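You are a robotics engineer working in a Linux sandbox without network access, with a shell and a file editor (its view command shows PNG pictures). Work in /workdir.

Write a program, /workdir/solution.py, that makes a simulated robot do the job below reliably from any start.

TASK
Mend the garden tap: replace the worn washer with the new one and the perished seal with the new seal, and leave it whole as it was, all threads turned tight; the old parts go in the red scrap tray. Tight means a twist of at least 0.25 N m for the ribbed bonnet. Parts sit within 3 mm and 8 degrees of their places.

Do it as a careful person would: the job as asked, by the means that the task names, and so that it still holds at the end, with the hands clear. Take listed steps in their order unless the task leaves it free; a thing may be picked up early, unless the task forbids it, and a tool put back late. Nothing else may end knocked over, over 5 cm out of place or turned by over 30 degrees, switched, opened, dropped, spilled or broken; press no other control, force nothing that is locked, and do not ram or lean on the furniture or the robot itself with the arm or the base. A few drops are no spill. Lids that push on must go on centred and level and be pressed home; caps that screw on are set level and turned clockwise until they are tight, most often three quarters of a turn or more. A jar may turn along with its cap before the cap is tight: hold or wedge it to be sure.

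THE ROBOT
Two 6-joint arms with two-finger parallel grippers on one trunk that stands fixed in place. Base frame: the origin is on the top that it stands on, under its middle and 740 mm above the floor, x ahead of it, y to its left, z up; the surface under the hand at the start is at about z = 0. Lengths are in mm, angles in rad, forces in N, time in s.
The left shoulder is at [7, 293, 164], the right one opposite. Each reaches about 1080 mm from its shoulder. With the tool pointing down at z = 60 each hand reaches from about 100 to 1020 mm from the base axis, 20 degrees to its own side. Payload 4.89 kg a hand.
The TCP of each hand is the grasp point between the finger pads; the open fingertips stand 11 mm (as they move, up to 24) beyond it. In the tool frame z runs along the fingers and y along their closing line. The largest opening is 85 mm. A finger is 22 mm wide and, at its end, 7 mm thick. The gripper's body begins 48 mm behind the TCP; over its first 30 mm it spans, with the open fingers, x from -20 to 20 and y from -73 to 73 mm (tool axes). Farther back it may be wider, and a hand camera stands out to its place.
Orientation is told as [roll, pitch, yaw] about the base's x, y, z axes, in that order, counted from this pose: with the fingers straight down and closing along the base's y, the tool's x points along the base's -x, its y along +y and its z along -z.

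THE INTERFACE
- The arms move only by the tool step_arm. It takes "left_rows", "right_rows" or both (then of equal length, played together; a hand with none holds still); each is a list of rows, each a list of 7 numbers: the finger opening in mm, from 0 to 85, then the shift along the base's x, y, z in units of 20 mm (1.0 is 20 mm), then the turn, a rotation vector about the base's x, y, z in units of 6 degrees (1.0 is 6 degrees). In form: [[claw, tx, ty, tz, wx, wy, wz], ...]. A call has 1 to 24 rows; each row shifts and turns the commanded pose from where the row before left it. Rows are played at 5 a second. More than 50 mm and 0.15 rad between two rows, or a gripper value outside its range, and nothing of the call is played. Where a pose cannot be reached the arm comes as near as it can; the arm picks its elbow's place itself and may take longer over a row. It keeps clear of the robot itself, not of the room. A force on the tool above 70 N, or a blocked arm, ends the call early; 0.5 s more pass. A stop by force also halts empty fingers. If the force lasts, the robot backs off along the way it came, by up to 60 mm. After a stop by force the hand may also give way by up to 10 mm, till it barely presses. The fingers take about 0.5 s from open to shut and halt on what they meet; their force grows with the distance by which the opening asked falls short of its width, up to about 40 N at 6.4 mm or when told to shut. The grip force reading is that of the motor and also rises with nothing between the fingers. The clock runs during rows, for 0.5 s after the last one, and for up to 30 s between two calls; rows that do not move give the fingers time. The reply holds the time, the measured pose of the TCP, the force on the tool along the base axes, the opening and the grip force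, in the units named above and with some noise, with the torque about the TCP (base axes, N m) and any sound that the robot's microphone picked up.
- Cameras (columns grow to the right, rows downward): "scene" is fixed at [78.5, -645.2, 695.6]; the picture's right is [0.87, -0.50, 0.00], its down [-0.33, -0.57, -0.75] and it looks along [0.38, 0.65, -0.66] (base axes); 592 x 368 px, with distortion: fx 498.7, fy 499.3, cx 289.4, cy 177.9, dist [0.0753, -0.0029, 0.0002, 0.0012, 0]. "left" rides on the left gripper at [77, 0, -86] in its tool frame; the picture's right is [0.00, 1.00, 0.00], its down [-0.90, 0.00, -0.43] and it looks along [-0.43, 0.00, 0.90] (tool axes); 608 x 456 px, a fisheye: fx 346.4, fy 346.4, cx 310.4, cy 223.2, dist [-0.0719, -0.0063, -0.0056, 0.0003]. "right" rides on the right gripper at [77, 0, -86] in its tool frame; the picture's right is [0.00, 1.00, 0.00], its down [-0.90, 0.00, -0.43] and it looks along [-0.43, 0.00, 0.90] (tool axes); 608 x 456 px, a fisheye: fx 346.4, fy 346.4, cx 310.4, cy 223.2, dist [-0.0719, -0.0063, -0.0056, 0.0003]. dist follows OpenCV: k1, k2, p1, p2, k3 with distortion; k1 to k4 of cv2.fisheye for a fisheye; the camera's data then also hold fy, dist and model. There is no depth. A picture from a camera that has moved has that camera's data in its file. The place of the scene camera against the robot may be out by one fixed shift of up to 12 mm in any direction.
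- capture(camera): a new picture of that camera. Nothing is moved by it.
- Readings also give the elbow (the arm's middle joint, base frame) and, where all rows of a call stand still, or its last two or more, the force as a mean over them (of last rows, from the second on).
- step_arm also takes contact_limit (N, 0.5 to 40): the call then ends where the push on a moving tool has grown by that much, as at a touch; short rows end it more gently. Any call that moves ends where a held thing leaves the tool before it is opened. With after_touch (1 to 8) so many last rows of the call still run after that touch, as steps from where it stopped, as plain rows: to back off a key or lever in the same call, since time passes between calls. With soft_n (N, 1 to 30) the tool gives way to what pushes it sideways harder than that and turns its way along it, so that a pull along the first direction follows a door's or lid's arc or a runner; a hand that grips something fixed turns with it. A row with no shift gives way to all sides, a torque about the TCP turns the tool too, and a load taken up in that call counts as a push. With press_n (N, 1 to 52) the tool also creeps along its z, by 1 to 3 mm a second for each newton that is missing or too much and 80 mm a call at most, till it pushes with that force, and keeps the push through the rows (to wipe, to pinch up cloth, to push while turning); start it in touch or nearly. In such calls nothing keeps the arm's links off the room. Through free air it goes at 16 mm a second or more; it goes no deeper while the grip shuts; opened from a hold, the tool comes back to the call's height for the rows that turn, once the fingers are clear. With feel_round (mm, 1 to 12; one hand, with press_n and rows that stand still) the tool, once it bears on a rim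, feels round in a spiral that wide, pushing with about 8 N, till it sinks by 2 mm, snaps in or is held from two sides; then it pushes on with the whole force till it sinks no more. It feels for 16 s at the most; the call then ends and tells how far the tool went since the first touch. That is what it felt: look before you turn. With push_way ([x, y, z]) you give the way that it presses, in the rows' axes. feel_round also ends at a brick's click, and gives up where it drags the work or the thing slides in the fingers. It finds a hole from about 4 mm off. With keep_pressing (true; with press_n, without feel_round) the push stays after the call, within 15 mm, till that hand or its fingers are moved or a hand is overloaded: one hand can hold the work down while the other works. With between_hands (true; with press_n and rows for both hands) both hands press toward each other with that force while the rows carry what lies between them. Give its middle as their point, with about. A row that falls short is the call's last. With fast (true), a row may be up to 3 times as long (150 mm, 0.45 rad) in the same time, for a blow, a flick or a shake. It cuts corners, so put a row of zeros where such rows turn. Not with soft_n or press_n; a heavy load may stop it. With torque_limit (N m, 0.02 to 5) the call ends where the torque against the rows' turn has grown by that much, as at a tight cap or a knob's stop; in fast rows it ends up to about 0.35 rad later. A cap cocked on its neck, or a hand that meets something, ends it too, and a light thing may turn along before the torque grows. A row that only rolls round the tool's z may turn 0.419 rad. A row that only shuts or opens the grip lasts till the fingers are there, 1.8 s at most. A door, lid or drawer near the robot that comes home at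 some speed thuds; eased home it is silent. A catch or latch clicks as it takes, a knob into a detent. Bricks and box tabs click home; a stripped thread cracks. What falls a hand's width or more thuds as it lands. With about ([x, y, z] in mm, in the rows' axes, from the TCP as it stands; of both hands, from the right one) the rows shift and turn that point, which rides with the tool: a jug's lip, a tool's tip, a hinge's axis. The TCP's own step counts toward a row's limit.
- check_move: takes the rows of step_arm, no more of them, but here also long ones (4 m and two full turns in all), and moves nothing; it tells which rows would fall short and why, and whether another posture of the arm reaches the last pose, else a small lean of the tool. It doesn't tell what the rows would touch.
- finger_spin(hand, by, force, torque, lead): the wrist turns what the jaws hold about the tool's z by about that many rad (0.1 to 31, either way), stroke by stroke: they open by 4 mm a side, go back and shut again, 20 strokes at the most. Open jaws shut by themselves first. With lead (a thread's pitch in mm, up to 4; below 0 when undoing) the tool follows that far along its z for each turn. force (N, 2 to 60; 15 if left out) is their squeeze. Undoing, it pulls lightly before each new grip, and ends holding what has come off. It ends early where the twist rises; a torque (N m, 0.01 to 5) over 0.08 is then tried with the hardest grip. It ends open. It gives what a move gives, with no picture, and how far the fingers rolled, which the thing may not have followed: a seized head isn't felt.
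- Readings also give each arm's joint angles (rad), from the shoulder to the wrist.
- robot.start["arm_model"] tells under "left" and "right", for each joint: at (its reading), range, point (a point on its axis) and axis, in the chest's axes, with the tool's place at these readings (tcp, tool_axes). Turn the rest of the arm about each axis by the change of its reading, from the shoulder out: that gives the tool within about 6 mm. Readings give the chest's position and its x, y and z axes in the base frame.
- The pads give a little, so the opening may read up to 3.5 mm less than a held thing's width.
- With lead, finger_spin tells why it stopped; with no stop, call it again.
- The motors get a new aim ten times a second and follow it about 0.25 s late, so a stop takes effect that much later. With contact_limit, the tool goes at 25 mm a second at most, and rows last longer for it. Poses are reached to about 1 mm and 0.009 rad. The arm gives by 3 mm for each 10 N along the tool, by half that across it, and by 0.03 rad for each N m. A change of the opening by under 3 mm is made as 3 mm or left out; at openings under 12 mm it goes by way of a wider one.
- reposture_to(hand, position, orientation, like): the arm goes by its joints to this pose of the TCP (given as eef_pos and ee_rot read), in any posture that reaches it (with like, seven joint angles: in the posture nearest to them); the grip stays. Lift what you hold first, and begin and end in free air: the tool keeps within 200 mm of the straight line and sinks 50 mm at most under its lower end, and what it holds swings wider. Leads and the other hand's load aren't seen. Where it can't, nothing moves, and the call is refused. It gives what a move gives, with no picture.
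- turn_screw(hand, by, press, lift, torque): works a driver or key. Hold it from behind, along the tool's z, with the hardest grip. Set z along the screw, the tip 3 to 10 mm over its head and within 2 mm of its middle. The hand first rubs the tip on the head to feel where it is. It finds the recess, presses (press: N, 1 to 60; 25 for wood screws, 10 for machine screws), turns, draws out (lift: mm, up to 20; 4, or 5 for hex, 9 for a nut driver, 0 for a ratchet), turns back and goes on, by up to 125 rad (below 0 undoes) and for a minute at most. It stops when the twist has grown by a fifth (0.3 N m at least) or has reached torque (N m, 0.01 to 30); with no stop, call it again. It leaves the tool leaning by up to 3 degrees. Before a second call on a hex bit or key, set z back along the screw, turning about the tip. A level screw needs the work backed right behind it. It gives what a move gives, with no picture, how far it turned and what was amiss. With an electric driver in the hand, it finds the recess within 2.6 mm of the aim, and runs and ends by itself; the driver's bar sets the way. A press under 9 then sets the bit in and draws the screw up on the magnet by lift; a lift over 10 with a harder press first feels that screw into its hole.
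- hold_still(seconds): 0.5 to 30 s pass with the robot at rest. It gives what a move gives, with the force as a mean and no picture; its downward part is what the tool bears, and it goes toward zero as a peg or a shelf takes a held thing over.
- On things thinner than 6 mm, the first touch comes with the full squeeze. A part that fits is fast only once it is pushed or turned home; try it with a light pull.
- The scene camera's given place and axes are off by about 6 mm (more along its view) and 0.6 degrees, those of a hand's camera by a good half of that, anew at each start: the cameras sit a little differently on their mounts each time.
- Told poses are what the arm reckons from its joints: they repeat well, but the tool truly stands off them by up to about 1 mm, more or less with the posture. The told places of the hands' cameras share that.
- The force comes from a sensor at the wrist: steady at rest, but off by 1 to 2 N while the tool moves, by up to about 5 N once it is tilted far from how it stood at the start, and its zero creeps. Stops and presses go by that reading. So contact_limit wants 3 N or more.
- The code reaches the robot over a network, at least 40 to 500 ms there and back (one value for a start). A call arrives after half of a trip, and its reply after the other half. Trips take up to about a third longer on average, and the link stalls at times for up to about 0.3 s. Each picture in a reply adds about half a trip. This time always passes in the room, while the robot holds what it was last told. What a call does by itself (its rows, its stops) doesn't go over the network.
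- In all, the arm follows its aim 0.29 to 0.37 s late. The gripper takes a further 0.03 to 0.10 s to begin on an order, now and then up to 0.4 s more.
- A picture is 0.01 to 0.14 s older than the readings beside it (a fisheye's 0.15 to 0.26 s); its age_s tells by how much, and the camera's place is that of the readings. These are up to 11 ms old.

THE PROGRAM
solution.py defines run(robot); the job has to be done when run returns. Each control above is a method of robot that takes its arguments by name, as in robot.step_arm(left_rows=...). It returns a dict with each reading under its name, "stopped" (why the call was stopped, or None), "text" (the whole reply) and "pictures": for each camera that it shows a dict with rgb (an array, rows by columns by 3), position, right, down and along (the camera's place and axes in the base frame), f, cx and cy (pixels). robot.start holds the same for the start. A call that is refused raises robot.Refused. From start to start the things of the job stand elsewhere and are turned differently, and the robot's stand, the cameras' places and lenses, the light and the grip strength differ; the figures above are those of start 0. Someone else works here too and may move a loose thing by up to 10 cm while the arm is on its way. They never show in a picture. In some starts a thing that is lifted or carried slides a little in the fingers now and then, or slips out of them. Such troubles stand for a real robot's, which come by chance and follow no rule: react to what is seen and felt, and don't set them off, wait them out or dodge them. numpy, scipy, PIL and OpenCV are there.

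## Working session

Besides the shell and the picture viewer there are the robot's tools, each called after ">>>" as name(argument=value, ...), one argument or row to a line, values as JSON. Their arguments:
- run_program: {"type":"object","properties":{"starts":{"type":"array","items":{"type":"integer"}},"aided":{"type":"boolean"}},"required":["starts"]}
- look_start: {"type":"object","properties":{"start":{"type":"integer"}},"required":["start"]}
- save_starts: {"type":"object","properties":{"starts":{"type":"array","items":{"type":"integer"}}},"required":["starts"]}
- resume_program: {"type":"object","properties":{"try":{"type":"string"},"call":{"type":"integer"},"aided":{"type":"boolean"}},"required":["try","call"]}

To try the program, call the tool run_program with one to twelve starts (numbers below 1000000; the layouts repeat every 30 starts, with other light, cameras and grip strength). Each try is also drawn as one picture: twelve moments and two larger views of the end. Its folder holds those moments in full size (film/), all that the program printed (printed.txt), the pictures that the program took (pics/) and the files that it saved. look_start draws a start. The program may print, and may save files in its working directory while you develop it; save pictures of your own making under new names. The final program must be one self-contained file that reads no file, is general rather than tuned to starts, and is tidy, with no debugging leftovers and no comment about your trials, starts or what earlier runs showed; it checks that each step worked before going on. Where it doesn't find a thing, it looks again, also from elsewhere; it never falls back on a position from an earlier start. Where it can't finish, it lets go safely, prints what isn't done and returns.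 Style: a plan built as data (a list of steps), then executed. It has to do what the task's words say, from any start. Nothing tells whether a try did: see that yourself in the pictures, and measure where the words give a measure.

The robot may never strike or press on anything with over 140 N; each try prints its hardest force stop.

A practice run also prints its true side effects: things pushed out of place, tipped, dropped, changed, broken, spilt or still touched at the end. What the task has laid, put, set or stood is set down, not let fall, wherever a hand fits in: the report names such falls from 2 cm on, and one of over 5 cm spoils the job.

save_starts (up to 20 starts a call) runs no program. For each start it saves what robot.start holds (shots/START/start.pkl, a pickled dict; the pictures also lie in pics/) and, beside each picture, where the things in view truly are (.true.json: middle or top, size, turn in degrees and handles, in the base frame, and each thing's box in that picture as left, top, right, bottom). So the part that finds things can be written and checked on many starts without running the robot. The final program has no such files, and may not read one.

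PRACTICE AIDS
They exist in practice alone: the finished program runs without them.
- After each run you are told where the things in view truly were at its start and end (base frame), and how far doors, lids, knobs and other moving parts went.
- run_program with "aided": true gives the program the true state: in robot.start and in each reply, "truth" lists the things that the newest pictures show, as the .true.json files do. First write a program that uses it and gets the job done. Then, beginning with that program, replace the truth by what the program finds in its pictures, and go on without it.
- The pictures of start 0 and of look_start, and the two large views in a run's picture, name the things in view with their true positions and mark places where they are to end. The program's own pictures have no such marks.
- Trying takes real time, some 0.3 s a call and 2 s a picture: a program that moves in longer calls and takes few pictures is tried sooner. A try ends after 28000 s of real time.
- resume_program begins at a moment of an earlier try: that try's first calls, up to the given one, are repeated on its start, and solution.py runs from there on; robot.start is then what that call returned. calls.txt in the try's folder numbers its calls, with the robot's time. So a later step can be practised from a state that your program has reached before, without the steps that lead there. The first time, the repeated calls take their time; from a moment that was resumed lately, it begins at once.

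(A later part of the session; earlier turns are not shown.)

```bash
cd /workdir && cat -n src/d_bench.py | sed -n 1,290p
```

```text
     1	
     2	
     3	# -------------------------------------------------------------------------------------- bench
     4	
     5	CELL = 4.0
     6	GRID = np.stack(np.meshgrid(np.arange(0, 680, CELL), np.arange(-560, 480, CELL), [0.0], indexing="ij"), axis=-1)[:, :, 0]
     7	VANTAGES = [((330, -190), 0.0), ((190, -170), 0.0), ((200, 130), 0.0), ((330, 110), 0.0)]
     8	MORE_VANTAGES = [((300, -60), 3.0), ((320, -330), 0.0), ((260, -160), -1.6), ((280, 60), 1.6), ((450, -40), 0.0)]
     9	OVERHEAD, LEAFLET_TOP = 330.0, 275.0
    10	LEAN_CAMERA_UP, LEAN_CAMERA_DOWN = 1.0, 0.7
    11	
    12	
    13	def sample(chart, points):
    14	    cells = (np.asarray(points)[..., :2] - GRID[0, 0, :2]) / CELL
    15	    return ndimage.map_coordinates(chart, np.moveaxis(np.atleast_2d(cells), -1, 0), order=1, mode="nearest")
    16	
    17	
    18	def hand_balls(goal, opening):
    19	    """Spheres (x, y, z, radius) that hold the hand and its camera in a pose."""
    20	    half = opening / 2
    21	    finger = [(0, half + 4, 10 - fingertip(opening), 10), (0, half + 7, 5, 13), (0, half + 18, 30, 15), (0, half / 2 + 36, 60, 19)]
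    22	    body = [(0, 0, 75, 35), (0, 0, 125, 45), (-45, 0, 105, 25), (-77, 0, 98, 28)]
    23	    balls = np.array(finger + [(x, -y, z, radius) for x, y, z, radius in finger] + body, float)
    24	    return np.column_stack([goal[:3] + turn_of(goal).apply(balls[:, :3]), balls[:, 3]])
    25	
    26	
    27	def arm_balls(goal, base):
    28	    """Spheres that hold the wrist's links and the forearm when the hand is in a pose."""
    29	    axis = leaning(goal[4:]).apply(UP)
    30	    wrist = goal[:3] + 224 * axis
    31	    hinge = unit(bearing(wrist - base) + np.arccos(min(133 / apart(wrist, base), 1.0)))
    32	    link = np.cross(hinge, axis)
    33	    joint = wrist - 100 * link / np.linalg.norm(link)
    34	    end = joint - 133 * hinge
    35	    span = at(base, 164.0) - end
    36	    bend = np.arccos(np.clip((span @ span + 392 ** 2 - 425 ** 2) / (2 * 392 * np.linalg.norm(span)), -1, 1))
    37	    forearm = Rotation.from_rotvec(hinge * bend).apply(span / np.linalg.norm(span))
    38	    centres = [wrist - 50 * axis, wrist, joint, (joint + end) / 2, end, end + 80 * forearm, end + 160 * forearm]
    39	    return np.column_stack([centres, [50, 62, 62, 55, 62, 48, 48]])
    40	
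    41	
    42	class Bench:
    43	    """What is known of the bench, and how the hand gets about and looks at things."""
    44	
    45	    def __init__(self, robot):
    46	        self.robot = robot
    47	        self.hand = Hand(robot, "right")
    48	        self.base = at(robot.start["arm_model"]["right"]["point"][0], 0.0)
    49	        self.parts = tap_parts()
    50	        self.mount = np.zeros(6)
    51	        self.tap = self.heading = self.home = self.across = self.tray = self.tray_way = self.bobbin = None
    52	        self.free = self.room = None
    53	        self.held = self.held_foot = self.held_axis = None
    54	        self.balked = []
    55	
    56	    # -- what stands where
    57	
    58	    def on_tap(self, part):
    59	        """Whether the part is in the tap, or was dropped right over it and has not been seen since."""
    60	        return part.place == "tap" or part.place == "lost" and part.foot[2] > 60
    61	
    62	    def tap_top(self):
    63	        return max(NECK_RIM + 6, *[part.foot[2] + part.shape.height for part in self.parts.values() if self.on_tap(part)], 0.0)
    64	
    65	    def cruise(self):
    66	        """The height at which fingers and load pass over the tap."""
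    67	        return self.tap_top() + 22.0 + max(26.0, self.held.grip + 4 if self.held else 0.0)
    68	
    69	    def floor_at(self, point):
    70	        """The height of what a thing rests on at this point."""
    71	        def within(middle, way, reach):
    72	            return np.all(np.abs(np.array([unit(way), unit(way + np.pi / 2)]) @ (point - middle)) < reach)
    73	
    74	        if apart(point, self.bobbin) < 12:
    75	            return BOBBIN_TOP
    76	        if within(self.tray, self.tray_way, (63, 43)):
    77	            return TRAY_FLOOR
    78	        board = self.tap + np.mean(BOARD_ENDS) * unit(self.heading)
    79	        return BOARD_TOP if within(board, self.heading, (np.ptp(BOARD_ENDS) / 2, BOARD_HALF_WIDTH)) else 0.0
    80	
    81	    def woods(self):
    82	        if self.bobbin is None:
    83	            return []
    84	        return [block(self.tap, self.heading, BOARD_ENDS, BOARD_HALF_WIDTH, (0, BOARD_TOP)),
    85	                at(self.bobbin, BOBBIN_PLATE / 2) + 45 * ROUND]
    86	
    87	    def clutter(self, but):
    88	        """Pieces that hold the tap and all parts but one."""
    89	        pieces = [*BODY.pieces(self.tap, UP, None), block(self.tap, self.heading, (-68, 0), 9, (34, 80)),
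    90	                  block(self.tap, self.heading, (0, 110), 13, (56, 84))]
    91	        for part in self.parts.values():
    92	            if part is not but and part.place not in ("lost", "hand"):
    93	                pieces += list(part.shape.pieces(part.foot, part.axis, at(part.foot, OVERHEAD)))
    94	        return pieces
    95	
    96	    def obstacles(self, but):
    97	        """Spheres that hold the tap, the tray's rim, the bobbin block and all parts but one."""
    98	        balls = [(*at(self.tap, z), 22) for z in np.arange(20, self.tap_top() - 15, 12)]
    99	        balls += [(*at(self.tap + d * unit(self.heading), z), 18) for d in range(-55, 111, 15) for z in (30, 68)]
   100	        along, across = unit(self.tray_way), unit(self.tray_way + np.pi / 2)
   101	        rim = [(a, b) for a in np.linspace(-64, 64, 14) for b in (-44, 44)] + [(a, b) for a in (-64, 64) for b in range(-40, 41, 10)]
   102	        balls += [(*at(self.tray + a * along + b * across, TRAY_RIM - 5), 5) for a, b in rim]
   103	        if apart(but.foot, self.bobbin) > 20:
   104	            balls.append((*at(self.bobbin, -12), 40))
   105	        for part in self.parts.values():
   106	            if part is not but and part.place in ("bench", "tray") and isinstance(part.shape, Lathe):
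   107	                balls += [(*(part.foot + part.axis * up), part.shape.radius) for up in np.arange(5, part.shape.height, 15)]
   108	        return np.array(balls, float)
   109	
   110	    def chart(self, views):
   111	        """Maps how far each point of the bench is from anything (free) and from anything tall (room)."""
   112	        bare = np.any([view.shows("bare", GRID) for view in views], axis=0)
   113	        self.free = CELL * ndimage.distance_transform_edt(bare)
   114	        along = (GRID - self.tap) @ unit(self.heading)
   115	        board = (np.abs(along - 32) < 115) & (np.abs((GRID - self.tap) @ unit(self.heading + np.pi / 2)) < 55)
   116	        islands, _ = ndimage.label(ndimage.binary_opening(~bare & ~board, iterations=2, border_value=1))
   117	        coast = np.unique([*islands[0], *islands[-1], *islands[:, 0], *islands[:, -1]])
   118	        tall = np.isin(islands, coast[coast > 0])
   119	        self.room = CELL * (ndimage.distance_transform_edt(~tall) - ndimage.distance_transform_edt(tall))
   120	
   121	    # -- reach and clearance
   122	
   123	    def mid_yaw(self, point):
   124	        """The yaw in the middle of the wrist's range over this point."""
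   125	        return bearing(point - self.base) - np.arcsin(min(127.0 / apart(point, self.base), 0.9))
   126	
   127	    def yaws(self, point, first=0.0, every=np.pi / 12):
   128	        """The yaws that the wrist has over a point, out of those that are so far apart."""
   129	        yaws = first + every * np.arange(-40, 41)
   130	        return yaws[np.abs(yaws - self.mid_yaw(point)) < 2.85]
   131	
   132	    def lean_at(self, point):
   133	        """Close to the arm's base the wrist has to lean outwards."""
   134	        return tipped(unit(bearing(point - self.base)), np.clip((248.0 - apart(point, self.base)) / 242.0, 0.0, 0.6))
   135	
   136	    def gaps(self, balls, part):
   137	        """How far each sphere is from the tall things and from everything but one part."""
   138	        obstacles = self.obstacles(part)
   139	        low = (np.linalg.norm(balls[..., None, :3] - obstacles[:, :3], axis=-1) - obstacles[:, 3]).min(axis=-1)
   140	        tall = np.maximum(sample(self.room, balls) + 0.25 * balls[..., 2], balls[..., 2] - LEAFLET_TOP)
   141	        return np.minimum(low, tall) - balls[..., 3]
   142	
   143	    def crowding(self, goals, part):
   144	        """For each pose of the hand at work on a part, how close the hand and the arm come to other things."""
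   145	        hand = self.gaps(np.array([hand_balls(goal, self.hand.opening) for goal in goals]), part)
   146	        balls = np.array([arm_balls(goal, self.base) for goal in goals])
   147	        arm = np.minimum(np.where(balls[..., 0] > 280, self.gaps(balls, part), np.inf), balls[..., 2] - balls[..., 3])
   148	        tight = np.maximum(16.0 - hand, 0.0) ** 2 + 20 * np.maximum(2.0 - hand, 0.0) ** 2
   149	        return tight.sum(axis=1) + 40 * np.sum(np.maximum(15.0 - arm, 0.0) ** 2, axis=1)
   150	
   151	    def balks(self, goal):
   152	        """How often a grip has failed with the fingers placed much as in this pose."""
   153	        return sum(apart(goal, other) < 25 and np.diag((turn_of(goal).inv() * turn_of(other)).as_matrix())[1:] ** 2 @ [1, 1] > 1.8
   154	                   for other in self.balked)
   155	
   156	    def choose(self, options, part):
   157	        """Of options, each a penalty and one pose or more, the first pose of the best that is in reach."""
   158	        crowding = iter(self.crowding([goal for _, *goals in options for goal in goals], part))
   159	        costs = [penalty + 2500 * self.balks(goals[0]) + sum(next(crowding) for _ in goals) for penalty, *goals in options]
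   160	        for _, *goals in (options[index] for index in np.argsort(costs)[:40]):
   161	            if all(self.hand.reaches(*self.route(goal), shifted(goal, -6 * UP)) for goal in goals):
   162	                return goals[0]
   163	        raise Trouble(f"no pose for the {part.name} is in reach")
   164	
   165	    def route(self, goal):
   166	        """Waypoints: up, across and down, and over the top of anything tall on the way."""
   167	        start = self.hand.aim
   168	        if apart(goal, start) < 15 and np.abs(goal[3:] - start[3:]).max() < 0.3:
   169	            return [goal]
   170	        height = self.cruise()
   171	        if self.room is not None:
   172	            room = sample(self.room, np.linspace(start, goal, 30))
   173	            height = OVERHEAD if room.min() < min(30.0, room[0] - 5, room[-1] - 5) else height
   174	        return [at_height(end, height) for end in (start, goal) if end[2] < height - 1] + [goal]
   175	
   176	    # -- moving
   177	
   178	    def go(self, goal, rest=1):
   179	        poses = [self.hand.aim]
   180	        for corner in self.route(goal):
   181	            only_rolls = np.abs(np.delete(corner - poses[-1], 3) * [1, 1, 1, 100, 100]).max() < 0.8
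   182	            poses += line(poses[-1], corner, swing=0.39 if only_rolls else 0.14)
   183	        arrived = self.hand.play(poses[1:] + [goal] * rest, free=True)
   184	        self.check_hold()
   185	        if not arrived and (self.hand.stopped or np.linalg.norm(self.hand.point - goal[:3]) > 3):
   186	            raise Trouble("the arm did not get there")
   187	
   188	    def align(self, goal):
   189	        """Goes to a pose and takes out what is left of the arm's own error."""
   190	        self.go(goal)
   191	        for _ in range(2):
   192	            if apart(self.hand.point, goal) > 0.45:
   193	                self.hand.aim[:2] = self.hand.point[:2]
   194	                self.hand.move(goal, rest=1)
   195	
   196	    def descend(self, goal, limit=3.0, slow=12.0):
   197	        """Comes down to a pose, slowly at the end; tells whether it met something on the way."""
   198	        way = goal[:3] - self.hand.aim[:3]
   199	        near = shifted(goal, -way * min(1.0, slow / max(np.linalg.norm(way), 1e-6)))
   200	        self.hand.play(line(self.hand.aim, near, step=5.0) + line(near, goal, step=1.5), contact_limit=limit)
   201	        self.check_hold()
   202	        return bool(self.hand.stopped)
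   203	
   204	    def rise(self):
   205	        if self.hand.aim[2] < self.cruise():
   206	            self.go(at_height(self.hand.aim, self.cruise()), rest=0)
   207	
   208	    def check_hold(self):
   209	        """Notices when the held part has slipped; if the jaws have caught it anew, it is set down."""
   210	        part, hand = self.held, self.hand
   211	        least = part.width - part.shape.give - 1 if part else 0.0
   212	        if part and (hand.width < least or "left the tool" in hand.text):
   213	            foot = self.in_hand()[0]
   214	            hand.grip(0.0)
   215	            if hand.width < least:
   216	                self.held, part.place, part.axis = None, "lost", UP
   217	                part.foot = at(self.tap, part.loose) if apart(foot, self.tap) < 30 else at(foot, 0.0)
   218	                if hand.width > 2.5:
   219	                    self.descend(at_height(hand.aim, 20.0))
   220	                hand.grip(part.opening)
   221	                raise Trouble(f"the {part.name} slipped out of the fingers")
   222	
   223	    def in_hand(self):
   224	        """Where the held part's foot is, and its axis."""
   225	        foot, axis = self.hand.turn.apply([self.held_foot, self.held_axis])
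   226	        return self.hand.point + foot, axis
   227	
   228	    # -- looking
   229	
   230	    def look(self):
   231	        return View(self.hand.picture(), self.mount, self.hand.fingers(), self.woods())
   232	
   233	    def views_from(self, vantages):
   234	        """Goes to one high place after another and yields what is seen there."""
   235	        for point, yaw in vantages:
   236	            self.rise()
   237	            self.hand.opening = self.hand.opening if self.held else 85.0
   238	            goal = pose(at(point, OVERHEAD), yaw)
   239	            if self.hand.reaches(*self.route(goal)):
   240	                self.go(goal)
   241	                yield self.look()
   242	
   243	    def views_round(self, spot, part):
   244	        """Close views of a spot from up to three sides."""
   245	        self.rise()
   246	        self.hand.opening = self.hand.opening if self.held else 70.0
   247	        lean, views = self.lean_at(spot), []
   248	        height = self.cruise() if self.held or apart(spot, self.tap) < 150 else 135.0
   249	        goals = np.array([pose(at(spot, 0.0) + height * lean / lean[2], yaw, lean) for yaw in self.yaws(spot, every=np.pi / 3)])
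   250	        crowding = self.crowding(goals, part)
   251	        goals = goals[crowding < crowding.min() + 150]
   252	        for goal in goals[::len(goals) // 5 + 1][:3][::1 if self.hand.aim[3] < np.median(goals[:, 3]) else -1]:
   253	            if self.hand.reaches(*self.route(goal)):
   254	                self.go(goal)
   255	                views.append(self.look())
   256	        return views
   257	
   258	    def on_bench(self, view, spot):
   259	        """Whether something that shows at a spot is on the bench, and not on the leaflet or the robot."""
   260	        return sample(self.room, spot)[0] > 0 or np.mean(view.shows("bare", spot + 45 * ROUND)) > 0.6
   261	
   262	    def strays(self, view, part):
   263	        """The spots where a view shows something unaccounted for, of the part's colour and about its size."""
   264	        size, spots = np.hypot(2 * part.shape.radius, 0.7 * part.shape.height), []
   265	        for outline in view.blobs(part.shape.colour, self.clutter(part)):
   266	            middle, radius = cv2.minEnclosingCircle(np.float32(view.on_level(outline, 12.0)[:, :2]))
   267	            if 0.5 * size < 2 * radius < 1.7 * size and apart(middle, view.origin) < 450 and self.on_bench(view, at(middle, 0.0)):
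   268	                spots.append(at(middle, 0.0))
   269	        return spots
   270	
   271	    def recognise(self, views, part, spot):
   272	        """The fit of a part that rests near a spot, or None."""
   273	        shape, hidden = part.shape, self.clutter(part)
   274	        near = [min(self.strays(view, part), key=lambda stray: apart(stray, spot), default=None) for view in views]
   275	        near = [stray for stray in near if stray is not None and apart(stray, spot) < 45]
   276	        if not views or not near and isinstance(shape, Lathe):
   277	            return None
   278	        spot = np.median(near or [spot], axis=0)
   279	        fit = max((Fit(views, shape, foot, axis, LEVEL, (UP,), hidden, blurs=(4.0,))
   280	                   for foot, axis in shape.guesses(views, spot, self.floor_at(spot))), key=lambda fit: fit.overlap)
   281	        if isinstance(shape, Ring) or fit.overlap < 0.7:
   282	            fit = Fit(views, shape, fit.foot, fit.axis, (*LEVEL, UP), (*LEVEL, UP), hidden, blurs=(5.0, 3.0, 1.5))
   283	        else:
   284	            fit = Fit(views, shape, fit.foot, fit.axis, LEVEL, (UP,), hidden, blurs=(2.0, 1.2))
   285	        return fit if fit.merit > 0.72 and fit.overlap > 0.55 and -4 < fit.middle[2] < 45 else None
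   286	
   287	    def study(self, part, spot):
   288	        """Looks at a spot from several sides; if the part is there, notes how it lies and gives the views."""
   289	        views, shape = self.views_round(spot, part), part.shape
   290	        fit = self.recognise(views, part, spot)
```

```bash
cd /workdir && cat -n src/d_bench.py | sed -n 290,540p
```

```text
   290	        fit = self.recognise(views, part, spot)
   291	        if fit is None:
   292	            return []
   293	        part.foot, part.axis = fit.foot, fit.axis
   294	        if shape is WHEEL and abs(fit.axis[2]) > 0.9:
   295	            top = fit.middle + shape.height / 2 * UP
   296	            part.axis = -UP if np.mean([view.shows_bore(top) for view in views]) > 0.4 else UP
   297	            part.foot = fit.middle - shape.height / 2 * part.axis
   298	        part.place = "tray" if self.floor_at(fit.middle) == TRAY_FLOOR else "bench"
   299	        return views
   300	
   301	    def search(self, part):
   302	        """Finds a part that may have been dropped or moved: where it last was, then from further off."""
   303	        part.place, tried = "lost", [part.foot]
   304	        views = self.study(part, part.foot)
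   305	        near = part.foot + max(0.0, 290 - apart(part.foot, self.base)) * unit(bearing(part.foot - self.base))
   306	        for view in () if views else self.views_from([(near, 0.0)] + VANTAGES + MORE_VANTAGES):
   307	            for spot in sorted(self.strays(view, part), key=lambda spot: apart(spot, tried[0]))[:3]:
   308	                if all(apart(spot, other) > 25 for other in tried):
   309	                    tried.append(spot)
   310	                    views = self.study(part, spot)
   311	                    if views:
   312	                        return views
   313	        if not views:
   314	            raise Trouble(f"the {part.name} is not to be seen")
   315	        return views
   316	
   317	    def sight(self, part):
   318	        """Whether the part shows upright about where it should; notes exactly where."""
   319	        fit = Fit([self.look()], part.shape, part.foot, blurs=(5.0, 2.5, 1.2))
   320	        if fit.score > 0.8 and fit.alone > 0.7 and fit.seen > 0.5 and apart(fit.foot, part.foot) < 12:
   321	            part.foot = fit.foot
   322	        else:
   323	            part.place = "lost"
   324	        return part.place != "lost"
   325	
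   326	
   327	# ----------------------------------------------------------------------------------- handling
   328	
   329	class Handling(Bench):
   330	    """Picking parts up, however they lie, and setting them down."""
   331	
   332	    def grasp(self, part):
   333	        """Shuts the jaws on a part; tells whether it is in them."""
   334	        hand = self.hand
   335	        hand.grip(0.0)
   336	        if abs(hand.width - part.width) > part.shape.give:
   337	            hand.grip(part.opening)
   338	            self.balked.append(hand.aim)
   339	            return False
   340	        self.balked.clear()
   341	        self.held, part.place = part, "hand"
   342	        self.held_foot, self.held_axis = hand.turn.inv().apply([part.foot - hand.point, part.axis])
   343	        if isinstance(part.shape, Lathe):
   344	            self.held_foot[1] = self.held_axis[1] = 0.0
   345	            self.held_axis /= np.linalg.norm(self.held_axis)
   346	        part.twist -= hand.pose[3]
   347	        return True
   348	
   349	    def carrying(self, foot, yaw, axis=UP):
   350	        """The hand's pose that puts the held part there."""
   351	        level = Rotation.from_rotvec(UP * yaw)
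   352	        turn = Rotation.align_vectors([axis], [level.apply(self.held_axis)])[0] * level
   353	        return pose_from(foot - turn.apply(self.held_foot), turn, yaw)
   354	
   355	    def release(self, place, opening=None):
   356	        """Lets go of the held part and lifts the fingers clear of it."""
   357	        part, (foot, axis) = self.held, self.in_hand()
   358	        tilt = min(part.shape.rests, key=lambda rest: abs(rest - tilt_of(axis)))
   359	        part.foot = at(self.tap, part.seat) if place == "tap" else at(foot, self.floor_at(foot) + part.shape.rise(tilt))
   360	        part.axis, part.place, part.twist = tipped(unit(bearing(axis)), tilt), place, part.twist + self.hand.pose[3]
   361	        self.held = None
   362	        self.hand.grip(opening or part.opening)
   363	        self.hand.lift(max(part.foot[2] + part.shape.height + 32 - self.hand.aim[2], 20.0), step=10.0)
   364	
   365	    def grasp_in_tap(self, part, yaw):
   366	        goal = pose(part.foot + part.grip * UP, yaw)
   367	        self.rise()
   368	        self.hand.opening = part.opening
   369	        self.align(at_height(goal, self.tap_top() + 32))
   370	        return not self.descend(goal, limit=5.0, slow=2.0) and self.grasp(part)
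   371	
   372	    def draw_out(self):
   373	        """Pulls the held part slowly up, clear of the tap."""
   374	        part = self.held
   375	        self.hand.lift(self.tap_top() + 6 - self.in_hand()[0][2], step=4.0)
   376	        self.check_hold()
   377	        if self.hand.force[2] < -8:
   378	            self.release("tap")
   379	            raise Trouble(f"the {part.name} does not come off")
   380	
   381	    def pick_up(self, part):
   382	        """Grips a part that stands upright; tells whether it is in hand."""
   383	        def astride(yaw):
   384	            return pose(part.foot + (part.grip - 20) * UP + 20 * lean, yaw, lean)
   385	
   386	        lean, self.hand.opening = self.lean_at(part.foot), part.opening
   387	        goal = self.choose([(5 * abs(wrap(yaw - part.twist - self.heading, np.pi)) + 2 * abs(yaw)
   388	                             + 4000 * (lean @ unit(yaw + np.pi / 2)) ** 2, astride(yaw)) for yaw in self.yaws(part.foot)], part)
   389	        self.go(at_height(goal, part.foot[2] + max(part.shape.height + 62, 105)))
   390	        if not self.sight(part):
   391	            return False
   392	        goal = astride(goal[3])
   393	        self.align(at_height(goal, part.foot[2] + part.shape.height + 36))
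   394	        part.place = "lost"
   395	        if self.descend(goal, limit=4.0, slow=4.0):
   396	            self.balked.append(goal)
   397	            return False
   398	        return self.grasp(part)
   399	
   400	    def aslant(self, part, foot, axis, way, lean, yaw):
   401	        """The pose for gripping a toppled part by its waist, with the hand leaning towards a direction."""
   402	        waist, hand_axis = foot + part.waist * axis, tipped(unit(way), lean)
   403	        lowest = foot[2] - part.shape.rise(tilt_of(axis)) + 11 * np.sin(lean) + 1.0
   404	        tip = at(waist - 10 * np.sin(lean) * unit(way), max(lowest, waist[2] - 5))
   405	        return pose(tip + fingertip(part.width) * hand_axis, yaw, hand_axis)
   406	
   407	    def turn_up(self, part):
   408	        """Grips a toppled part aslant, so that leaning the hand back stands it up; or carries it to where that can be done."""
   409	        leans = [(0, LEAN_CAMERA_UP, 0.0), (20, LEAN_CAMERA_DOWN, np.pi), (1500, 0.0, 0.0), (1500, 0.0, np.pi)]
   410	        leans += [(1800, lean, flip) for lean in (-0.35, 0.35) for flip in (0.0, np.pi)]
   411	        ways = [bearing(part.axis)] if tilt_of(part.axis) < 2.7 else np.arange(12) * FLAT
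   412	        self.rise()
   413	        self.hand.opening = part.opening
   414	        goal = self.choose([(penalty, self.aslant(part, part.foot, part.axis, way, lean, yaw)) for way in ways
   415	                            for penalty, lean, flip in leans for yaw in self.yaws(part.foot, way + flip, 2 * np.pi)], part)
   416	        self.align(shifted(goal, 50 * UP))
   417	        if self.descend(goal):
   418	            self.hand.lift(1.5)
   419	        if self.grasp(part):
   420	            self.hand.lift(20.0, step=5.0)
   421	            self.check_hold()
   422	            self.put_aside()
   423	        part.place = "lost"
   424	
   425	    def fetch(self, part):
   426	        """Takes a part in hand, upright, from wherever it is."""
   427	        for _ in range(8):
   428	            if self.on_tap(part) and self.grasp_in_tap(part, self.across):
   429	                return self.draw_out()
   430	            if part.place in ("tap", "lost") or part.toppled:
   431	                self.search(part)
   432	            if part.toppled:
   433	                self.turn_up(part)
   434	            elif self.pick_up(part):
   435	                return None
   436	        raise Trouble(f"the {part.name} could not be picked up")
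   437	
   438	    def take_by_wall(self, seal, flats=0.0):
   439	        """Feels for what a seal lies on, with one finger inside it, and shuts on its wall where that stands highest."""
   440	        lean, self.hand.opening = self.lean_at(seal.foot), seal.opening
   441	        options = [(3 * abs(yaw) + 3000 * seal.axis @ unit(way) + 1000 * (lean @ unit(way)) ** 2,
   442	                    pose(seal.foot + 14 * unit(way) + fingertip(seal.opening) * lean, yaw, lean))
   443	                   for way in flats + FLAT * (np.arange(12) + 0.5) for yaw in self.yaws(seal.foot, way + np.pi / 2, np.pi)]
   444	        goal = self.choose(options, seal)
   445	        self.align(shifted(goal, 20 * UP))
   446	        seal.place = "lost"
   447	        if self.descend(shifted(goal, -12 * UP), slow=20.0):
   448	            self.hand.lift(0.5)
   449	            if self.grasp(seal):
   450	                self.held_foot[1] = np.sign(self.held_foot[1]) * (seal.shape.middle - seal.shape.cord)
   451	                self.hand.lift(25.0, step=5.0)
   452	                self.check_hold()
   453	        return self.held is seal
   454	
   455	    def free_spots(self, count):
   456	        """Bare places near the tap with room for the hand all round, the best first."""
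   457	        def lack(have, want):
   458	            return 10 * np.maximum(want - have, 0.0)
   459	
   460	        def away(point):
   461	            return np.linalg.norm(GRID - at(point, 0.0), axis=2)
   462	
   463	        cost = away(self.tap) + lack(self.free, 52) + lack(self.room, 80) + lack(away(self.base), 290) + lack(GRID[..., 0], 120)
   464	        taken = [part.foot for part in self.parts.values() if part.place == "bench"]
   465	        for point, distance in [(foot, 85) for foot in taken] + [(self.bobbin, 110), (self.tray, 125), (self.tap, 105)]:
   466	            cost += lack(away(point), distance)
   467	        for _ in range(count):
   468	            spot = GRID[np.unravel_index(np.argmin(cost), cost.shape)].copy()
   469	            cost += lack(away(spot), 80)
   470	            yield spot
   471	
   472	    def over(self, spot):
   473	        """Carries the held part over a spot; gives the pose that sets it down there."""
   474	        goal = self.choose([(5 * abs(yaw), self.carrying(spot, yaw, self.lean_at(spot))) for yaw in self.yaws(spot)], self.held)
   475	        self.go(at_height(goal, self.cruise()))
   476	        return goal
   477	
   478	    def set_down(self, goal, place):
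   479	        self.go(shifted(goal, 22 * UP), rest=0)
   480	        if not self.descend(shifted(goal, -9 * UP)):
   481	            raise Trouble(f"the {self.held.name} met nothing to stand on")
   482	        if isinstance(self.held.shape, Ring):
   483	            self.hand.lift(1.5)
   484	        self.release(place)
   485	
   486	    def ways_down(self, spot):
   487	        """Options for setting the held part down: upright, or lying so that it can be gripped aslant next."""
   488	        part, flip = self.held, np.pi * (self.held_axis[0] < 0)
   489	        back, next_lean = (LEAN_CAMERA_UP, LEAN_CAMERA_DOWN) if flip else (LEAN_CAMERA_DOWN, LEAN_CAMERA_UP)
   490	        least = tilt_of(self.held_axis) - back
   491	        for tilt in [max(rest, least) for rest in part.shape.rests if least - 0.2 < rest < 2.0]:
   492	            for yaw in self.yaws(spot, every=FLAT):
   493	                foot, axis = at(spot, part.shape.rise(tilt)), tipped(unit(yaw + flip), tilt)
   494	                down = self.carrying(foot, yaw, axis)
   495	                again = [self.aslant(part, foot, axis, yaw + flip, next_lean, yaw)] if tilt > 0.3 else []
   496	                inwards = sum(leaning(goal[4:]).apply(UP) @ -unit(bearing(spot - self.base)) for goal in [down] + again)
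   497	                yield 3000 * tilt + 5 * abs(yaw) + 150 * inwards + apart(spot, self.tap), down, *again
   498	
   499	    def put_aside(self):
   500	        """Sets the held part down on a bare spot of the bench."""
   501	        part, spots = self.held, list(self.free_spots(8))
   502	        for _ in range(4):
   503	            options = [(penalty + 15 * rank, *goals) for rank, spot in enumerate(spots) for penalty, *goals in self.ways_down(spot)]
   504	            goal = self.choose(options, part)
   505	            self.go(at_height(goal, self.cruise()))
   506	            view, (foot, axis) = self.look(), self.in_hand()
   507	            spot = spots.pop(np.argmin([apart(spot, foot) for spot in spots]))
   508	            things = np.any([view.mask(colour) for colour in ("warm", "red", "blue", "green")], axis=0)
   509	            things &= ~grow(view.covered(part.shape.pieces(foot, axis, view.origin)), 12)
   510	            if np.mean([view.read(things, spot + radius * ROUND) for radius in range(4, 40, 6)]) < 0.03:
   511	                return self.set_down(goal, "bench")
   512	        raise Trouble("no bare spot was found")
   513	
   514	    def put_in_tray(self, offset):
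   515	        """Carries the held part over the tray, looks where that is now, sets the part down and sees that it stays."""
   516	        part = self.held
   517	        for _ in range(3):
   518	            goal = self.over(self.tray + offset * unit(self.tray_way))
   519	            views = chain([self.look()], self.views_from([(self.tray, 0.0)] + VANTAGES + MORE_VANTAGES))
   520	            found = next(filter(None, map(tray_in, views)), None)
   521	            if found is None:
   522	                break
   523	            moved = apart(found[0], self.tray)
   524	            self.tray, self.tray_way = found[0], self.tray_way + wrap(found[1] - self.tray_way, np.pi)
   525	            if moved < 5:
   526	                self.set_down(goal, "tray")
   527	                self.go(pose(at(part.foot, 120.0), self.hand.aim[3]))
   528	                if not self.sight(part):
   529	                    self.search(part)
   530	                return
   531	        raise Trouble("the scrap tray is not to be seen")
```

```bash
cd /workdir && cat -n src/e_repair.py
```

```text
     1	
     2	
     3	# ------------------------------------------------------------------------------------- repair
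     4	
     5	class Repair(Handling):
     6	    """The steps of the job. Each looks at how things stand first, so it can be run again."""
     7	
     8	    def stow_left_arm(self):
     9	        left = Hand(self.robot, "left")
    10	        left.move(at_height(left.aim, max(left.aim[2], 480.0)))
    11	        left.move(pose((500, 300, 600), 0.0))
    12	        left.move(pose((530, 290, 780), 0.0, tipped(-AHEAD, 1.4)))
    13	        if left.point[2] < 600:
    14	            raise Trouble("the left arm is still in the way")
    15	
    16	    def survey(self):
    17	        """Finds the tap, learns how the camera sits by looking at it from all sides, and finds the rest."""
    18	        wheel, washer, seal = (self.parts[name] for name in ("handwheel", "new washer", "new seal"))
    19	        views, foot = [], None
    20	        for view in self.views_from(VANTAGES + MORE_VANTAGES):
    21	            views.append(view)
    22	            if len(views) >= len(VANTAGES):
    23	                foot = agreed([fit for seen in views for fit in candidates(seen, WHEEL, wheel.seat)], 16)
    24	                if foot is not None:
    25	                    break
    26	        if foot is None:
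    27	            raise Trouble("the tap is not to be seen")
    28	        for height, yaw in [(300, 0.0), (205, 0.0), (205, -1.57), (205, 1.57), (205, 3.14), (300, 3.14)]:
    29	            self.go(pose(at(foot, height), yaw))
    30	            views.append(self.look())
    31	        for blurs in [(7.0, 3.0, 1.2), (1.2,)]:
    32	            fits = [Fit([view], WHEEL, foot, blurs=blurs) for view in views]
    33	            fits = [fit for fit in fits if fit.merit > 0.85 and fit.seen > 0.85]
    34	            if len(fits) < 5:
    35	                raise Trouble("the handwheel does not show clearly")
    36	            self.mount, self.tap = calibrate(fits, self.mount)
    37	            foot = at(self.tap, wheel.seat)
    38	            for view in views:
    39	                view.remount(self.mount)
    40	        for part in filter(self.on_tap, self.parts.values()):
    41	            part.foot = at(self.tap, part.seat)
    42	        self.heading = board_heading(views, at(self.tap, BOARD_TOP), BOARD_ENDS, BOARD_HALF_WIDTH)
    43	        self.home = wrap(self.heading - np.pi / 2, np.pi)
    44	        self.across = self.home - np.pi / 2
    45	        self.chart(views)
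    46	        more = self.views_from(MORE_VANTAGES)
    47	        while views[-1] is not None:
    48	            trays = list(filter(None, map(tray_in, views)))
    49	            feet = [agreed([fit for view in views for fit in candidates(view, shape, z) if sample(self.room, fit.foot)[0] > 0], 6)
    50	                    for shape, z in [(washer.shape, 0.0), (seal.shape, BOBBIN_SEAT)]]
    51	            if trays and all(foot is not None for foot in feet):
    52	                (self.tray, self.tray_way), (washer.foot, seal.foot), self.bobbin = trays[-1], feet, feet[1]
    53	                return
    54	            views.append(next(more, None))
    55	        raise Trouble("the tray, the new washer or the new seal is not to be seen")
    56	
    57	    # -- stripping the tap
    58	
    59	    def take_off(self, name):
    60	        """Pulls a part straight up off the tap and stands it on the bench."""
    61	        part = self.parts[name]
    62	        if self.on_tap(part):
    63	            self.fetch(part)
    64	            self.put_aside()
    65	        elif part.place == "lost":
    66	            self.search(part)
    67	
    68	    def stroke(self):
    69	        """The two ends of the longest turn that the wrist can make on the bonnet."""
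    70	        bonnet = self.parts["bonnet"]
    71	        middle, point = self.mid_yaw(self.tap), at(self.tap, bonnet.seat + bonnet.grip)
    72	        for low, high in [(-2.65, 2.55), (0.0, 2.55), (-2.65, -1.3), (1.0, 2.55)]:
    73	            ends = [pose(point, middle + angle) for angle in np.linspace(low, high, 12)]
    74	            if self.hand.reaches(*self.route(ends[0]), *ends[1:]):
    75	                return middle + low, middle + high
    76	        raise Trouble("the wrist has no room to turn the bonnet")
    77	
    78	    def unscrew_bonnet(self):
    79	        """Turns the bonnet stroke by stroke, with a light pull, until it comes up freely."""
    80	        bonnet, hand = self.parts["bonnet"], self.hand
    81	        if bonnet.place != "tap":
    82	            return self.take_off("bonnet")
    83	        low, high = self.stroke()
    84	        if not self.grasp_in_tap(bonnet, low):
    85	            raise Trouble("the bonnet could not be gripped")
    86	        start = hand.aim[2]
    87	        for turned in np.arange(high - low, 50.0, high - low):
    88	            idle = hand.force[2]
    89	            hand.lift(1.5)
    90	            hand.roll(high - low, LEAD * (high - low), rest=2)
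    91	            if turned > 15 and hand.force[2] > idle - 3.5:
    92	                hand.lift(4.0, rest=2)
    93	                if hand.force[2] > idle - 6.0:
    94	                    break
    95	            hand.grip(bonnet.opening - 6, rows=1)
    96	            hand.move(pose(at(self.tap, start + LEAD * min(turned, 30.0)), hand.aim[3]))
    97	            hand.roll(low - hand.aim[3])
    98	            hand.grip(0.0, rows=1)
    99	        self.draw_out()
   100	        return self.put_aside()
   101	
   102	    def scrap_worn_washer(self):
   103	        washer = self.parts["worn washer"]
   104	        if washer.place == "lost" and not self.on_tap(washer):
   105	            self.search(washer)
   106	        if washer.place != "tray":
   107	            self.fetch(washer)
   108	            self.put_in_tray(30.0)
   109	        if washer.place != "tray":
   110	            raise Trouble("the worn washer is not in the tray")
   111	
   112	    # -- seals: they can only be held by their wall, so one side must first stand proud of the post they are on
   113	
   114	    def on_neck(self, seal):
   115	        """Looks at the tap from two sides; tells whether the seal is round the neck, and notes how."""
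   116	        views = []
   117	        self.rise()
   118	        self.hand.opening = 46.0
   119	        for yaw in sorted([self.home, self.across], key=lambda yaw: abs(yaw - self.hand.aim[3])):
   120	            self.go(pose(at(self.tap, 165.0), yaw))
   121	            views.append(self.look())
   122	        guesses = [(seal.foot, seal.axis), (at(self.tap, SEAL_SEAT), UP), (at(self.tap, NECK_RIM + 2), UP)]
   123	        guesses += [(at(self.tap, 97.0), tipped(unit(angle), 0.4)) for angle in np.arange(4) * np.pi / 2]
   124	        fits = []
   125	        for foot, axis in guesses:
   126	            fits.append(Fit(views, seal.shape, foot, axis, (*LEVEL, UP), LEVEL, NECK.pieces(self.tap, UP, None), (5.0, 2.5, 1.5)))
   127	            if fits[-1].merit > 0.95:
   128	                break
   129	        fit = max(fits, key=lambda fit: fit.merit)
   130	        if fit.merit > 0.7 and apart(fit.foot, self.tap) < 9:
   131	            seal.foot, seal.axis, seal.place = fit.foot, fit.axis, "tap"
   132	        else:
   133	            seal.foot, seal.axis, seal.place = at(self.tap, seal.loose), UP, "lost"
   134	        return seal.place == "tap"
   135	
   136	    def yaw_along(self, axis):
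   137	        """The yaw nearest to `across` whose fingers close at right angles to the way an axis leans."""
   138	        yaw = self.across + wrap(bearing(axis) - self.across, np.pi) * (tilt_of(axis) > 0.1)
   139	        return yaw + np.pi * (yaw < self.mid_yaw(self.tap) - 2.7)
   140	
   141	    def level_seal(self, seal):
   142	        """Takes a slanting seal from outside, levels it round the neck and lets it down on its seat."""
   143	        hand, yaw = self.hand, self.yaw_along(seal.axis)
   144	        self.go(pose(seal.foot + 55 * seal.axis, yaw, seal.axis))
   145	        self.align(pose(seal.foot + 16 * seal.axis, yaw, seal.axis))
   146	        hand.grip(33.0, rows=3)
   147	        poses = []
   148	        for share in np.linspace(0, 1, 7):
   149	            axis = leaning(lean_of(seal.axis) * (1 - share)).apply(UP)
   150	            centre = at(self.tap + (seal.foot - self.tap) * (1 - share) ** 2, seal.foot[2] + 1 + 2 * share)
   151	            poses.append(pose(centre + 16 * axis, yaw, axis))
   152	        hand.play(poses + poses[-1:])
   153	        hand.touches(at_height(hand.aim, 109.5), limit=5.0)
   154	        hand.grip(44.0)
   155	        hand.lift(40.0, step=15.0)
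   156	
   157	    def press_seal(self, yaw):
   158	        """Presses a seal on to its seat with the fingertips; gives the TCP's height there."""
   159	        self.hand.opening = 31.0
   160	        self.align(pose(at(self.tap, 130.0), yaw))
   161	        self.descend(at_height(self.hand.aim, 110.0), limit=8.0, slow=20.0)
   162	        return self.hand.point[2]
   163	
   164	    def raise_old_seal(self):
   165	        """Lifts the seal from outside with the fingertips and leaves it aslant on the neck's rim."""
   166	        seal, hand, over = self.parts["old seal"], self.hand, pose(at(self.tap, 0.0), self.across)
   167	        level = np.clip(self.press_seal(self.across) - 114.9, -1.0, 1.0)
   168	        hand.opening = 46.0
   169	        hand.move(at_height(over, 120.0), rest=1)
   170	        self.align(at_height(over, 109.8 + level))
   171	        hand.grip(33.0, rows=3)
   172	        centre, low, hang = at(self.tap, 100.5 + level), unit(self.heading), 19.8
   173	        hand.move(at_height(hand.aim, centre[2] + hang), step=3.0)
   174	        drift = at(hand.aim[:3] - self.tap, 0.0)
   175	        slants = [(share, tipped(low, 0.44 * share)) for share in np.linspace(0, 1, 7)[1:]]
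   176	        hand.play([pose(centre + drift + OFF_NECK * share ** 2 * low + hang * axis, self.across, axis) for share, axis in slants])
   177	        hand.lift(-1.5, rest=1)
   178	        hand.grip(44.0)
   179	        hand.lift(30.0)
   180	        seal.foot, seal.axis, seal.place = at(self.tap + 2.5 * low, seal.loose), tipped(low, 0.5), "lost"
   181	
   182	    def pinch_old_seal(self):
   183	        """Leans the hand, feels for the rim with a corner of a fingertip and nips the seal's raised side over it."""
   184	        seal, hand, low, side = self.parts["old seal"], self.hand, unit(self.heading), unit(self.home)
   185	        axis, edge = tipped(side, 0.44), tipped(side, 0.44 + np.pi / 2)
   186	        goal = pose(at(self.tap - NIP * low + 2.2 * side, NECK_RIM) - 11 * edge + fingertip(44.0) * axis, self.home, axis)
   187	        self.align(shifted(goal, 14 * UP))
   188	        if not self.descend(shifted(goal, -5 * UP), slow=10.0):
   189	            return
   190	        hand.move(shifted(hand.aim, (fingertip(5.0) - fingertip(44.0)) * axis + 0.4 * UP), rest=1)
   191	        if self.grasp(seal):
   192	            self.held_foot, self.held_axis = hand.turn.inv().apply([at(self.tap + 3 * low, NECK_RIM) - hand.point, UP])
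   193	            hand.move(shifted(hand.aim, 6 * UP + low), step=3.0)
   194	            hand.move(shifted(hand.aim, 20 * UP + low), step=7.0)
   195	            self.check_hold()
   196	
   197	    def scrap_old_seal(self):
   198	        seal = self.parts["old seal"]
   199	        for _ in range(8):
   200	            if seal.place == "lost" and not (self.on_tap(seal) and self.on_neck(seal)):
   201	                self.search(seal)
   202	            if seal.place == "tray":
   203	                return
   204	            if seal.place == "bench":
   205	                self.take_by_wall(seal)
   206	            else:
   207	                if seal.foot[2] > SEAL_SEAT + 4.5:
   208	                    self.level_seal(seal)
   209	                self.raise_old_seal()
   210	                self.pinch_old_seal()
   211	            if self.held:
   212	                self.put_in_tray(-24.0)
   213	        raise Trouble("the old seal is not in the tray")
   214	
   215	    def find_new_seal(self):
   216	        """Notes how the new seal lies; gives the direction of the bobbin's plate if it is still on that, or None."""
   217	        seal = self.parts["new seal"]
   218	        views = self.search(seal)
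   219	        if seal.foot[2] < BOBBIN_SEAT - 4:
   220	            return None
   221	        self.bobbin = at(seal.foot, BOBBIN_SEAT)
   222	        return board_heading(views, at(seal.foot, BOBBIN_PLATE), (-30, 30), 30)
   223	
   224	    def raise_new_seal(self):
   225	        """Leaves the new seal aslant on its bobbin; the worn washer stands in it meanwhile, so it cannot fly off."""
   226	        seal, washer, hand = self.parts["new seal"], self.parts["worn washer"], self.hand
   227	        if washer.place != "bench" or apart(washer.foot, self.bobbin) > 6:
   228	            self.fetch(washer)
   229	        flats = self.find_new_seal()
   230	        if flats is None:
   231	            return self.recover()
   232	        if self.held:
   233	            self.set_down(self.over(at(self.bobbin, BOBBIN_TOP)), "bench")
   234	        lean, hand.opening = self.lean_at(self.bobbin), 46.0
   235	        goal = self.choose([(5 * abs(yaw) + 4000 * (lean @ unit(yaw + np.pi / 2)) ** 2, pose(self.bobbin + 17 * lean, yaw, lean))
   236	                            for yaw in self.yaws(self.bobbin, flats, FLAT)], seal)
   237	        highs = [unit(goal[3] + turn + skew) for turn in (0, np.pi) for skew in (-FLAT / 2, FLAT / 2)]
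   238	        wall = self.choose([(3 * abs(yaw) - 5000 * lean @ high, pose(self.bobbin + 11 * high + 25 * lean, yaw, lean))
   239	                            for high in highs for yaw in self.yaws(self.bobbin, bearing(high) + np.pi / 2, np.pi)], seal)
   240	        high = unit(bearing(wall[:3] - 25 * lean - self.bobbin))
   241	        self.align(shifted(goal, 45 * UP))
   242	        if self.descend(goal, limit=4.0, slow=2.0):
   243	            raise Trouble("the fingers do not get down beside the new seal")
   244	        hand.grip(33.0, rows=3)
   245	        hand.lift(4.5, step=2.0)
   246	        hand.move(shifted(hand.aim, -4 * high), step=2.0, rest=1)
   247	        hand.grip(44.0)
   248	        return hand.lift(45.0, step=15.0)
   249	
   250	    def take_new_seal(self):
   251	        seal = self.parts["new seal"]
   252	        for _ in range(6):
   253	            flats = self.find_new_seal()
   254	            if flats is not None and tilt_of(seal.axis) < 0.07:
   255	                self.raise_new_seal()
   256	                self.scrap_worn_washer()
   257	            elif self.take_by_wall(seal, flats or 0.0):
   258	                return
   259	        raise Trouble("the new seal could not be picked up")
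   260	
   261	    def hooking(self, yaw, height):
   262	        """The pose that holds a seal over the neck, its far side low, and the direction of that side."""
   263	        far = unit(yaw + np.pi / 2) * np.sign(self.held_foot[1])
   264	        return self.carrying(at(self.tap + 2.5 * far, height), yaw, tipped(far, 0.35)), far
   265	
   266	    def gauge_held_seal(self):
   267	        """Notes how the seal sits in the fingers, turning until nothing red lies behind it."""
   268	        best, hand = 0.75, self.hand
   269	        for yaw in (self.home, self.across, self.home + np.pi / 2):
   270	            self.go(self.hooking(yaw, 130.0)[0])
   271	            fit = Fit([self.look()], self.held.shape, *self.in_hand(), hand.turn.as_matrix().T[:2], LEVEL, blurs=(6.0, 3.0, 1.5))
   272	            if fit.merit > best:
   273	                best, (self.held_foot, self.held_axis) = fit.merit, hand.turn.inv().apply([fit.foot - hand.point, fit.axis])
   274	            if best > 0.9:
   275	                break
   276	
   277	    def hang_new_seal(self):
   278	        """Hooks the seal's far side over the neck and lets go of it."""
   279	        seal, hand = self.parts["new seal"], self.hand
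   280	        if self.on_tap(seal) and self.on_neck(seal):
   281	            return
   282	        self.take_new_seal()
   283	        self.gauge_held_seal()
   284	        goal, far = self.hooking(self.home, 112.0)
   285	        self.align(goal)
   286	        self.descend(shifted(goal, -16 * UP), slow=16.0)
   287	        hand.move(shifted(hand.aim, -far), rest=1)
   288	        self.release("tap", opening=13.0)
   289	        seal.foot, seal.axis = at(self.tap + far, seal.loose), tipped(far, 0.45)
   290	        if not self.on_neck(seal):
   291	            raise Trouble("the new seal is not on the neck")
   292	
   293	    def seat_new_seal(self):
   294	        """Lays the seal flat; the new washer's stem keeps it from flying off meanwhile."""
   295	        seal = self.parts["new seal"]
   296	        for _ in range(8):
   297	            if not self.on_neck(seal):
   298	                self.take_off("new washer")
   299	                self.hang_new_seal()
   300	                self.drop_in("new washer")
   301	            elif seal.foot[2] > SEAL_SEAT + 4.5:
   302	                self.level_seal(seal)
   303	            elif seal.foot[2] > SEAL_SEAT + 1.6 or tilt_of(seal.axis) > 0.08:
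   304	                self.press_seal(self.home + wrap(bearing(seal.axis) + np.pi / 2 - self.home, np.pi))
   305	            else:
   306	                return self.drop_in("new washer")
   307	        raise Trouble("the new seal does not lie flat on its seat")
   308	
   309	    # -- closing the tap
   310	
   311	    def offer(self, yaw, rest, slack):
   312	        """Lowers the held part into the tap until it rests with its foot at about this height."""
   313	        entry = max(self.tap_top() + 6, rest + 20)
   314	        for shift in [np.zeros(3)] + [1.3 * unit(angle) for angle in yaw + np.array([0, 2, 1, 3]) * np.pi / 2]:
   315	            self.align(self.carrying(at(self.tap + shift, entry), yaw))
   316	            met = self.descend(self.carrying(at(self.tap + shift, rest - 7), yaw), limit=4.0)
   317	            height = self.in_hand()[0][2]
   318	            if met and height < rest + slack:
   319	                return
   320	            entry = height + 5
   321	        raise Trouble(f"the {self.held.name} does not go into its place")
   322	
   323	    def as_it_was(self):
   324	        """The yaw that turns the held part as it sat in the tap."""
   325	        middle = self.mid_yaw(self.tap)
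   326	        return np.clip(middle + wrap(-self.held.twist - middle), middle - 2.9, middle + 2.9)
   327	
   328	    def drop_in(self, name):
   329	        part = self.parts[name]
   330	        if part.place != "tap":
   331	            self.fetch(part)
   332	            self.offer(self.home if name == "new washer" else self.as_it_was(), part.seat, 2.5)
   333	            self.release("tap")
   334	
   335	    def screw_on_bonnet(self):
   336	        """Runs the bonnet down its thread stroke by stroke, then tightens it in small steps."""
   337	        bonnet, hand = self.parts["bonnet"], self.hand
   338	        low, high = self.stroke()
   339	        seated = bonnet.seat + bonnet.grip
   340	        if bonnet.place != "tap":
   341	            self.fetch(bonnet)
   342	            self.offer(high, bonnet.loose, 3.0)
   343	            hand.lift(-1.0)
   344	        elif not self.grasp_in_tap(bonnet, high):
   345	            raise Trouble("the bonnet could not be gripped")
   346	        for _ in range(int(45 / (high - low)) + 1):
   347	            swing = 0.39 if hand.aim[2] > seated + 1.8 else 0.22
   348	            if not hand.roll(low - hand.aim[3], LEAD * (low - hand.aim[3]), swing, rest=1, torque_limit=0.12):
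   349	                break
   350	            hand.grip(bonnet.opening - 6, rows=1)
   351	            hand.roll(high - low)
   352	            hand.grip(0.0, rows=1)
   353	        height = hand.point[2]
   354	        hand.grip(bonnet.opening - 6, rows=1)
   355	        hand.move(pose(at(self.tap, seated), hand.aim[3]))
   356	        hand.roll(max(low + 1.5 - hand.aim[3], 0.01))
   357	        hand.grip(0.0)
   358	        twists = []
   359	        while len(twists) < 25 and sum(twist > TIGHT for twist in twists) < 2:
   360	            hand.roll(-0.05)
   361	            twists.append(hand.torque[2])
   362	        self.release("tap")
   363	        if max(twists) < TIGHT or height > seated + 2.5:
   364	            raise Trouble("the bonnet is not down and tight")
   365	
   366	    def push_home(self, force, lowest):
   367	        """Pushes down in small steps, up to a force or a height; tells whether something snapped in."""
   368	        hand = self.hand
   369	        while "snap" not in hand.text and hand.force[2] < force and hand.aim[2] > lowest:
   370	            hand.lift(-2.5, rest=1)
   371	        snapped = "snap" in hand.text
   372	        hand.move(at_height(hand.aim, hand.point[2]))
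   373	        return snapped
   374	
   375	    def press_on_handwheel(self):
   376	        """Pushes the handwheel on as it is held, and harder with the fingertips if that is not enough."""
   377	        wheel = self.parts["handwheel"]
   378	        if wheel.place != "tap":
   379	            self.fetch(wheel)
   380	            self.offer(self.as_it_was(), wheel.loose, 13.0)
   381	            snapped = self.push_home(28.0, wheel.seat + wheel.grip - 14)
   382	            self.release("tap")
   383	            if snapped:
   384	                return
   385	        self.hand.opening = 10.0
   386	        top = pose(at(self.tap, wheel.seat + WHEEL.height + fingertip(10.0)), self.across)
   387	        self.align(shifted(top, 18 * UP))
   388	        self.descend(shifted(top, -4 * UP), limit=5.0)
   389	        if not self.push_home(52.0, top[2] - 24):
   390	            raise Trouble("the handwheel did not snap on")
   391	
   392	    def stand_clear(self):
   393	        self.rise()
   394	        self.hand.opening = 85.0
   395	        self.go(pose(at(self.tap, 260.0), self.home))
   396	
   397	    def recover(self):
   398	        """After a step went wrong: lifts the hand clear and stands anything held on the bench."""
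   399	        self.rise()
   400	        if self.held:
   401	            self.put_aside()
   402	
   403	    def let_go(self):
   404	        """The last resort: lowers anything still held until it touches, and opens the jaws there."""
   405	        if self.held:
   406	            self.descend(shifted(self.hand.aim, -(self.in_hand()[0][2] + 9) * UP))
   407	            self.release("lost")
   408	        self.rise()
   409	
   410	
   411	# --------------------------------------------------------------------------------------- plan
   412	
   413	OFF_NECK, NIP = 4.2, 11.8
   414	TIGHT = 0.42
   415	TRIES = 4
   416	PLAN = [
   417	    ("move the left arm out of the way", Repair.stow_left_arm),
   418	    ("find the tap, the tray and the new parts", Repair.survey),
   419	    ("pull off the handwheel", Repair.take_off, "handwheel"),
   420	    ("unscrew the bonnet", Repair.unscrew_bonnet),
   421	    ("lift out the spindle", Repair.take_off, "spindle"),
   422	    ("take out the worn washer and ease the new seal up on its bobbin", Repair.raise_new_seal),
   423	    ("put the worn washer in the scrap tray", Repair.scrap_worn_washer),
   424	    ("put the perished seal in the scrap tray", Repair.scrap_old_seal),
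   425	    ("hang the new seal on the neck", Repair.hang_new_seal),
   426	    ("put in the new washer", Repair.drop_in, "new washer"),
   427	    ("lay the new seal on its seat", Repair.seat_new_seal),
   428	    ("put the spindle back", Repair.drop_in, "spindle"),
   429	    ("screw the bonnet on tight", Repair.screw_on_bonnet),
   430	    ("press the handwheel on", Repair.press_on_handwheel),
   431	    ("take the hand clear", Repair.stand_clear),
   432	]
   433	
   434	
   435	def attempt(robot, action, *arguments):
   436	    """Runs an action; gives what went wrong, or None."""
   437	    try:
   438	        action(*arguments)
   439	    except (Trouble, robot.Refused) as trouble:
   440	        return str(trouble)
   441	    return None
   442	
   443	
   444	def run(robot):
   445	    repair = Repair(robot)
   446	    for index, (title, action, *arguments) in enumerate(PLAN):
   447	        for _ in range(TRIES):
   448	            trouble = attempt(robot, action, repair, *arguments)
   449	            if trouble is None:
   450	                break
   451	            print(f"{title}: {trouble}")
   452	            if attempt(robot, repair.recover):
   453	                attempt(robot, repair.let_go)
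   454	        else:
   455	            print("Not done:", "; ".join(step[0] for step in PLAN[index:]))
   456	            return
   457	    print("The tap is mended.")
```

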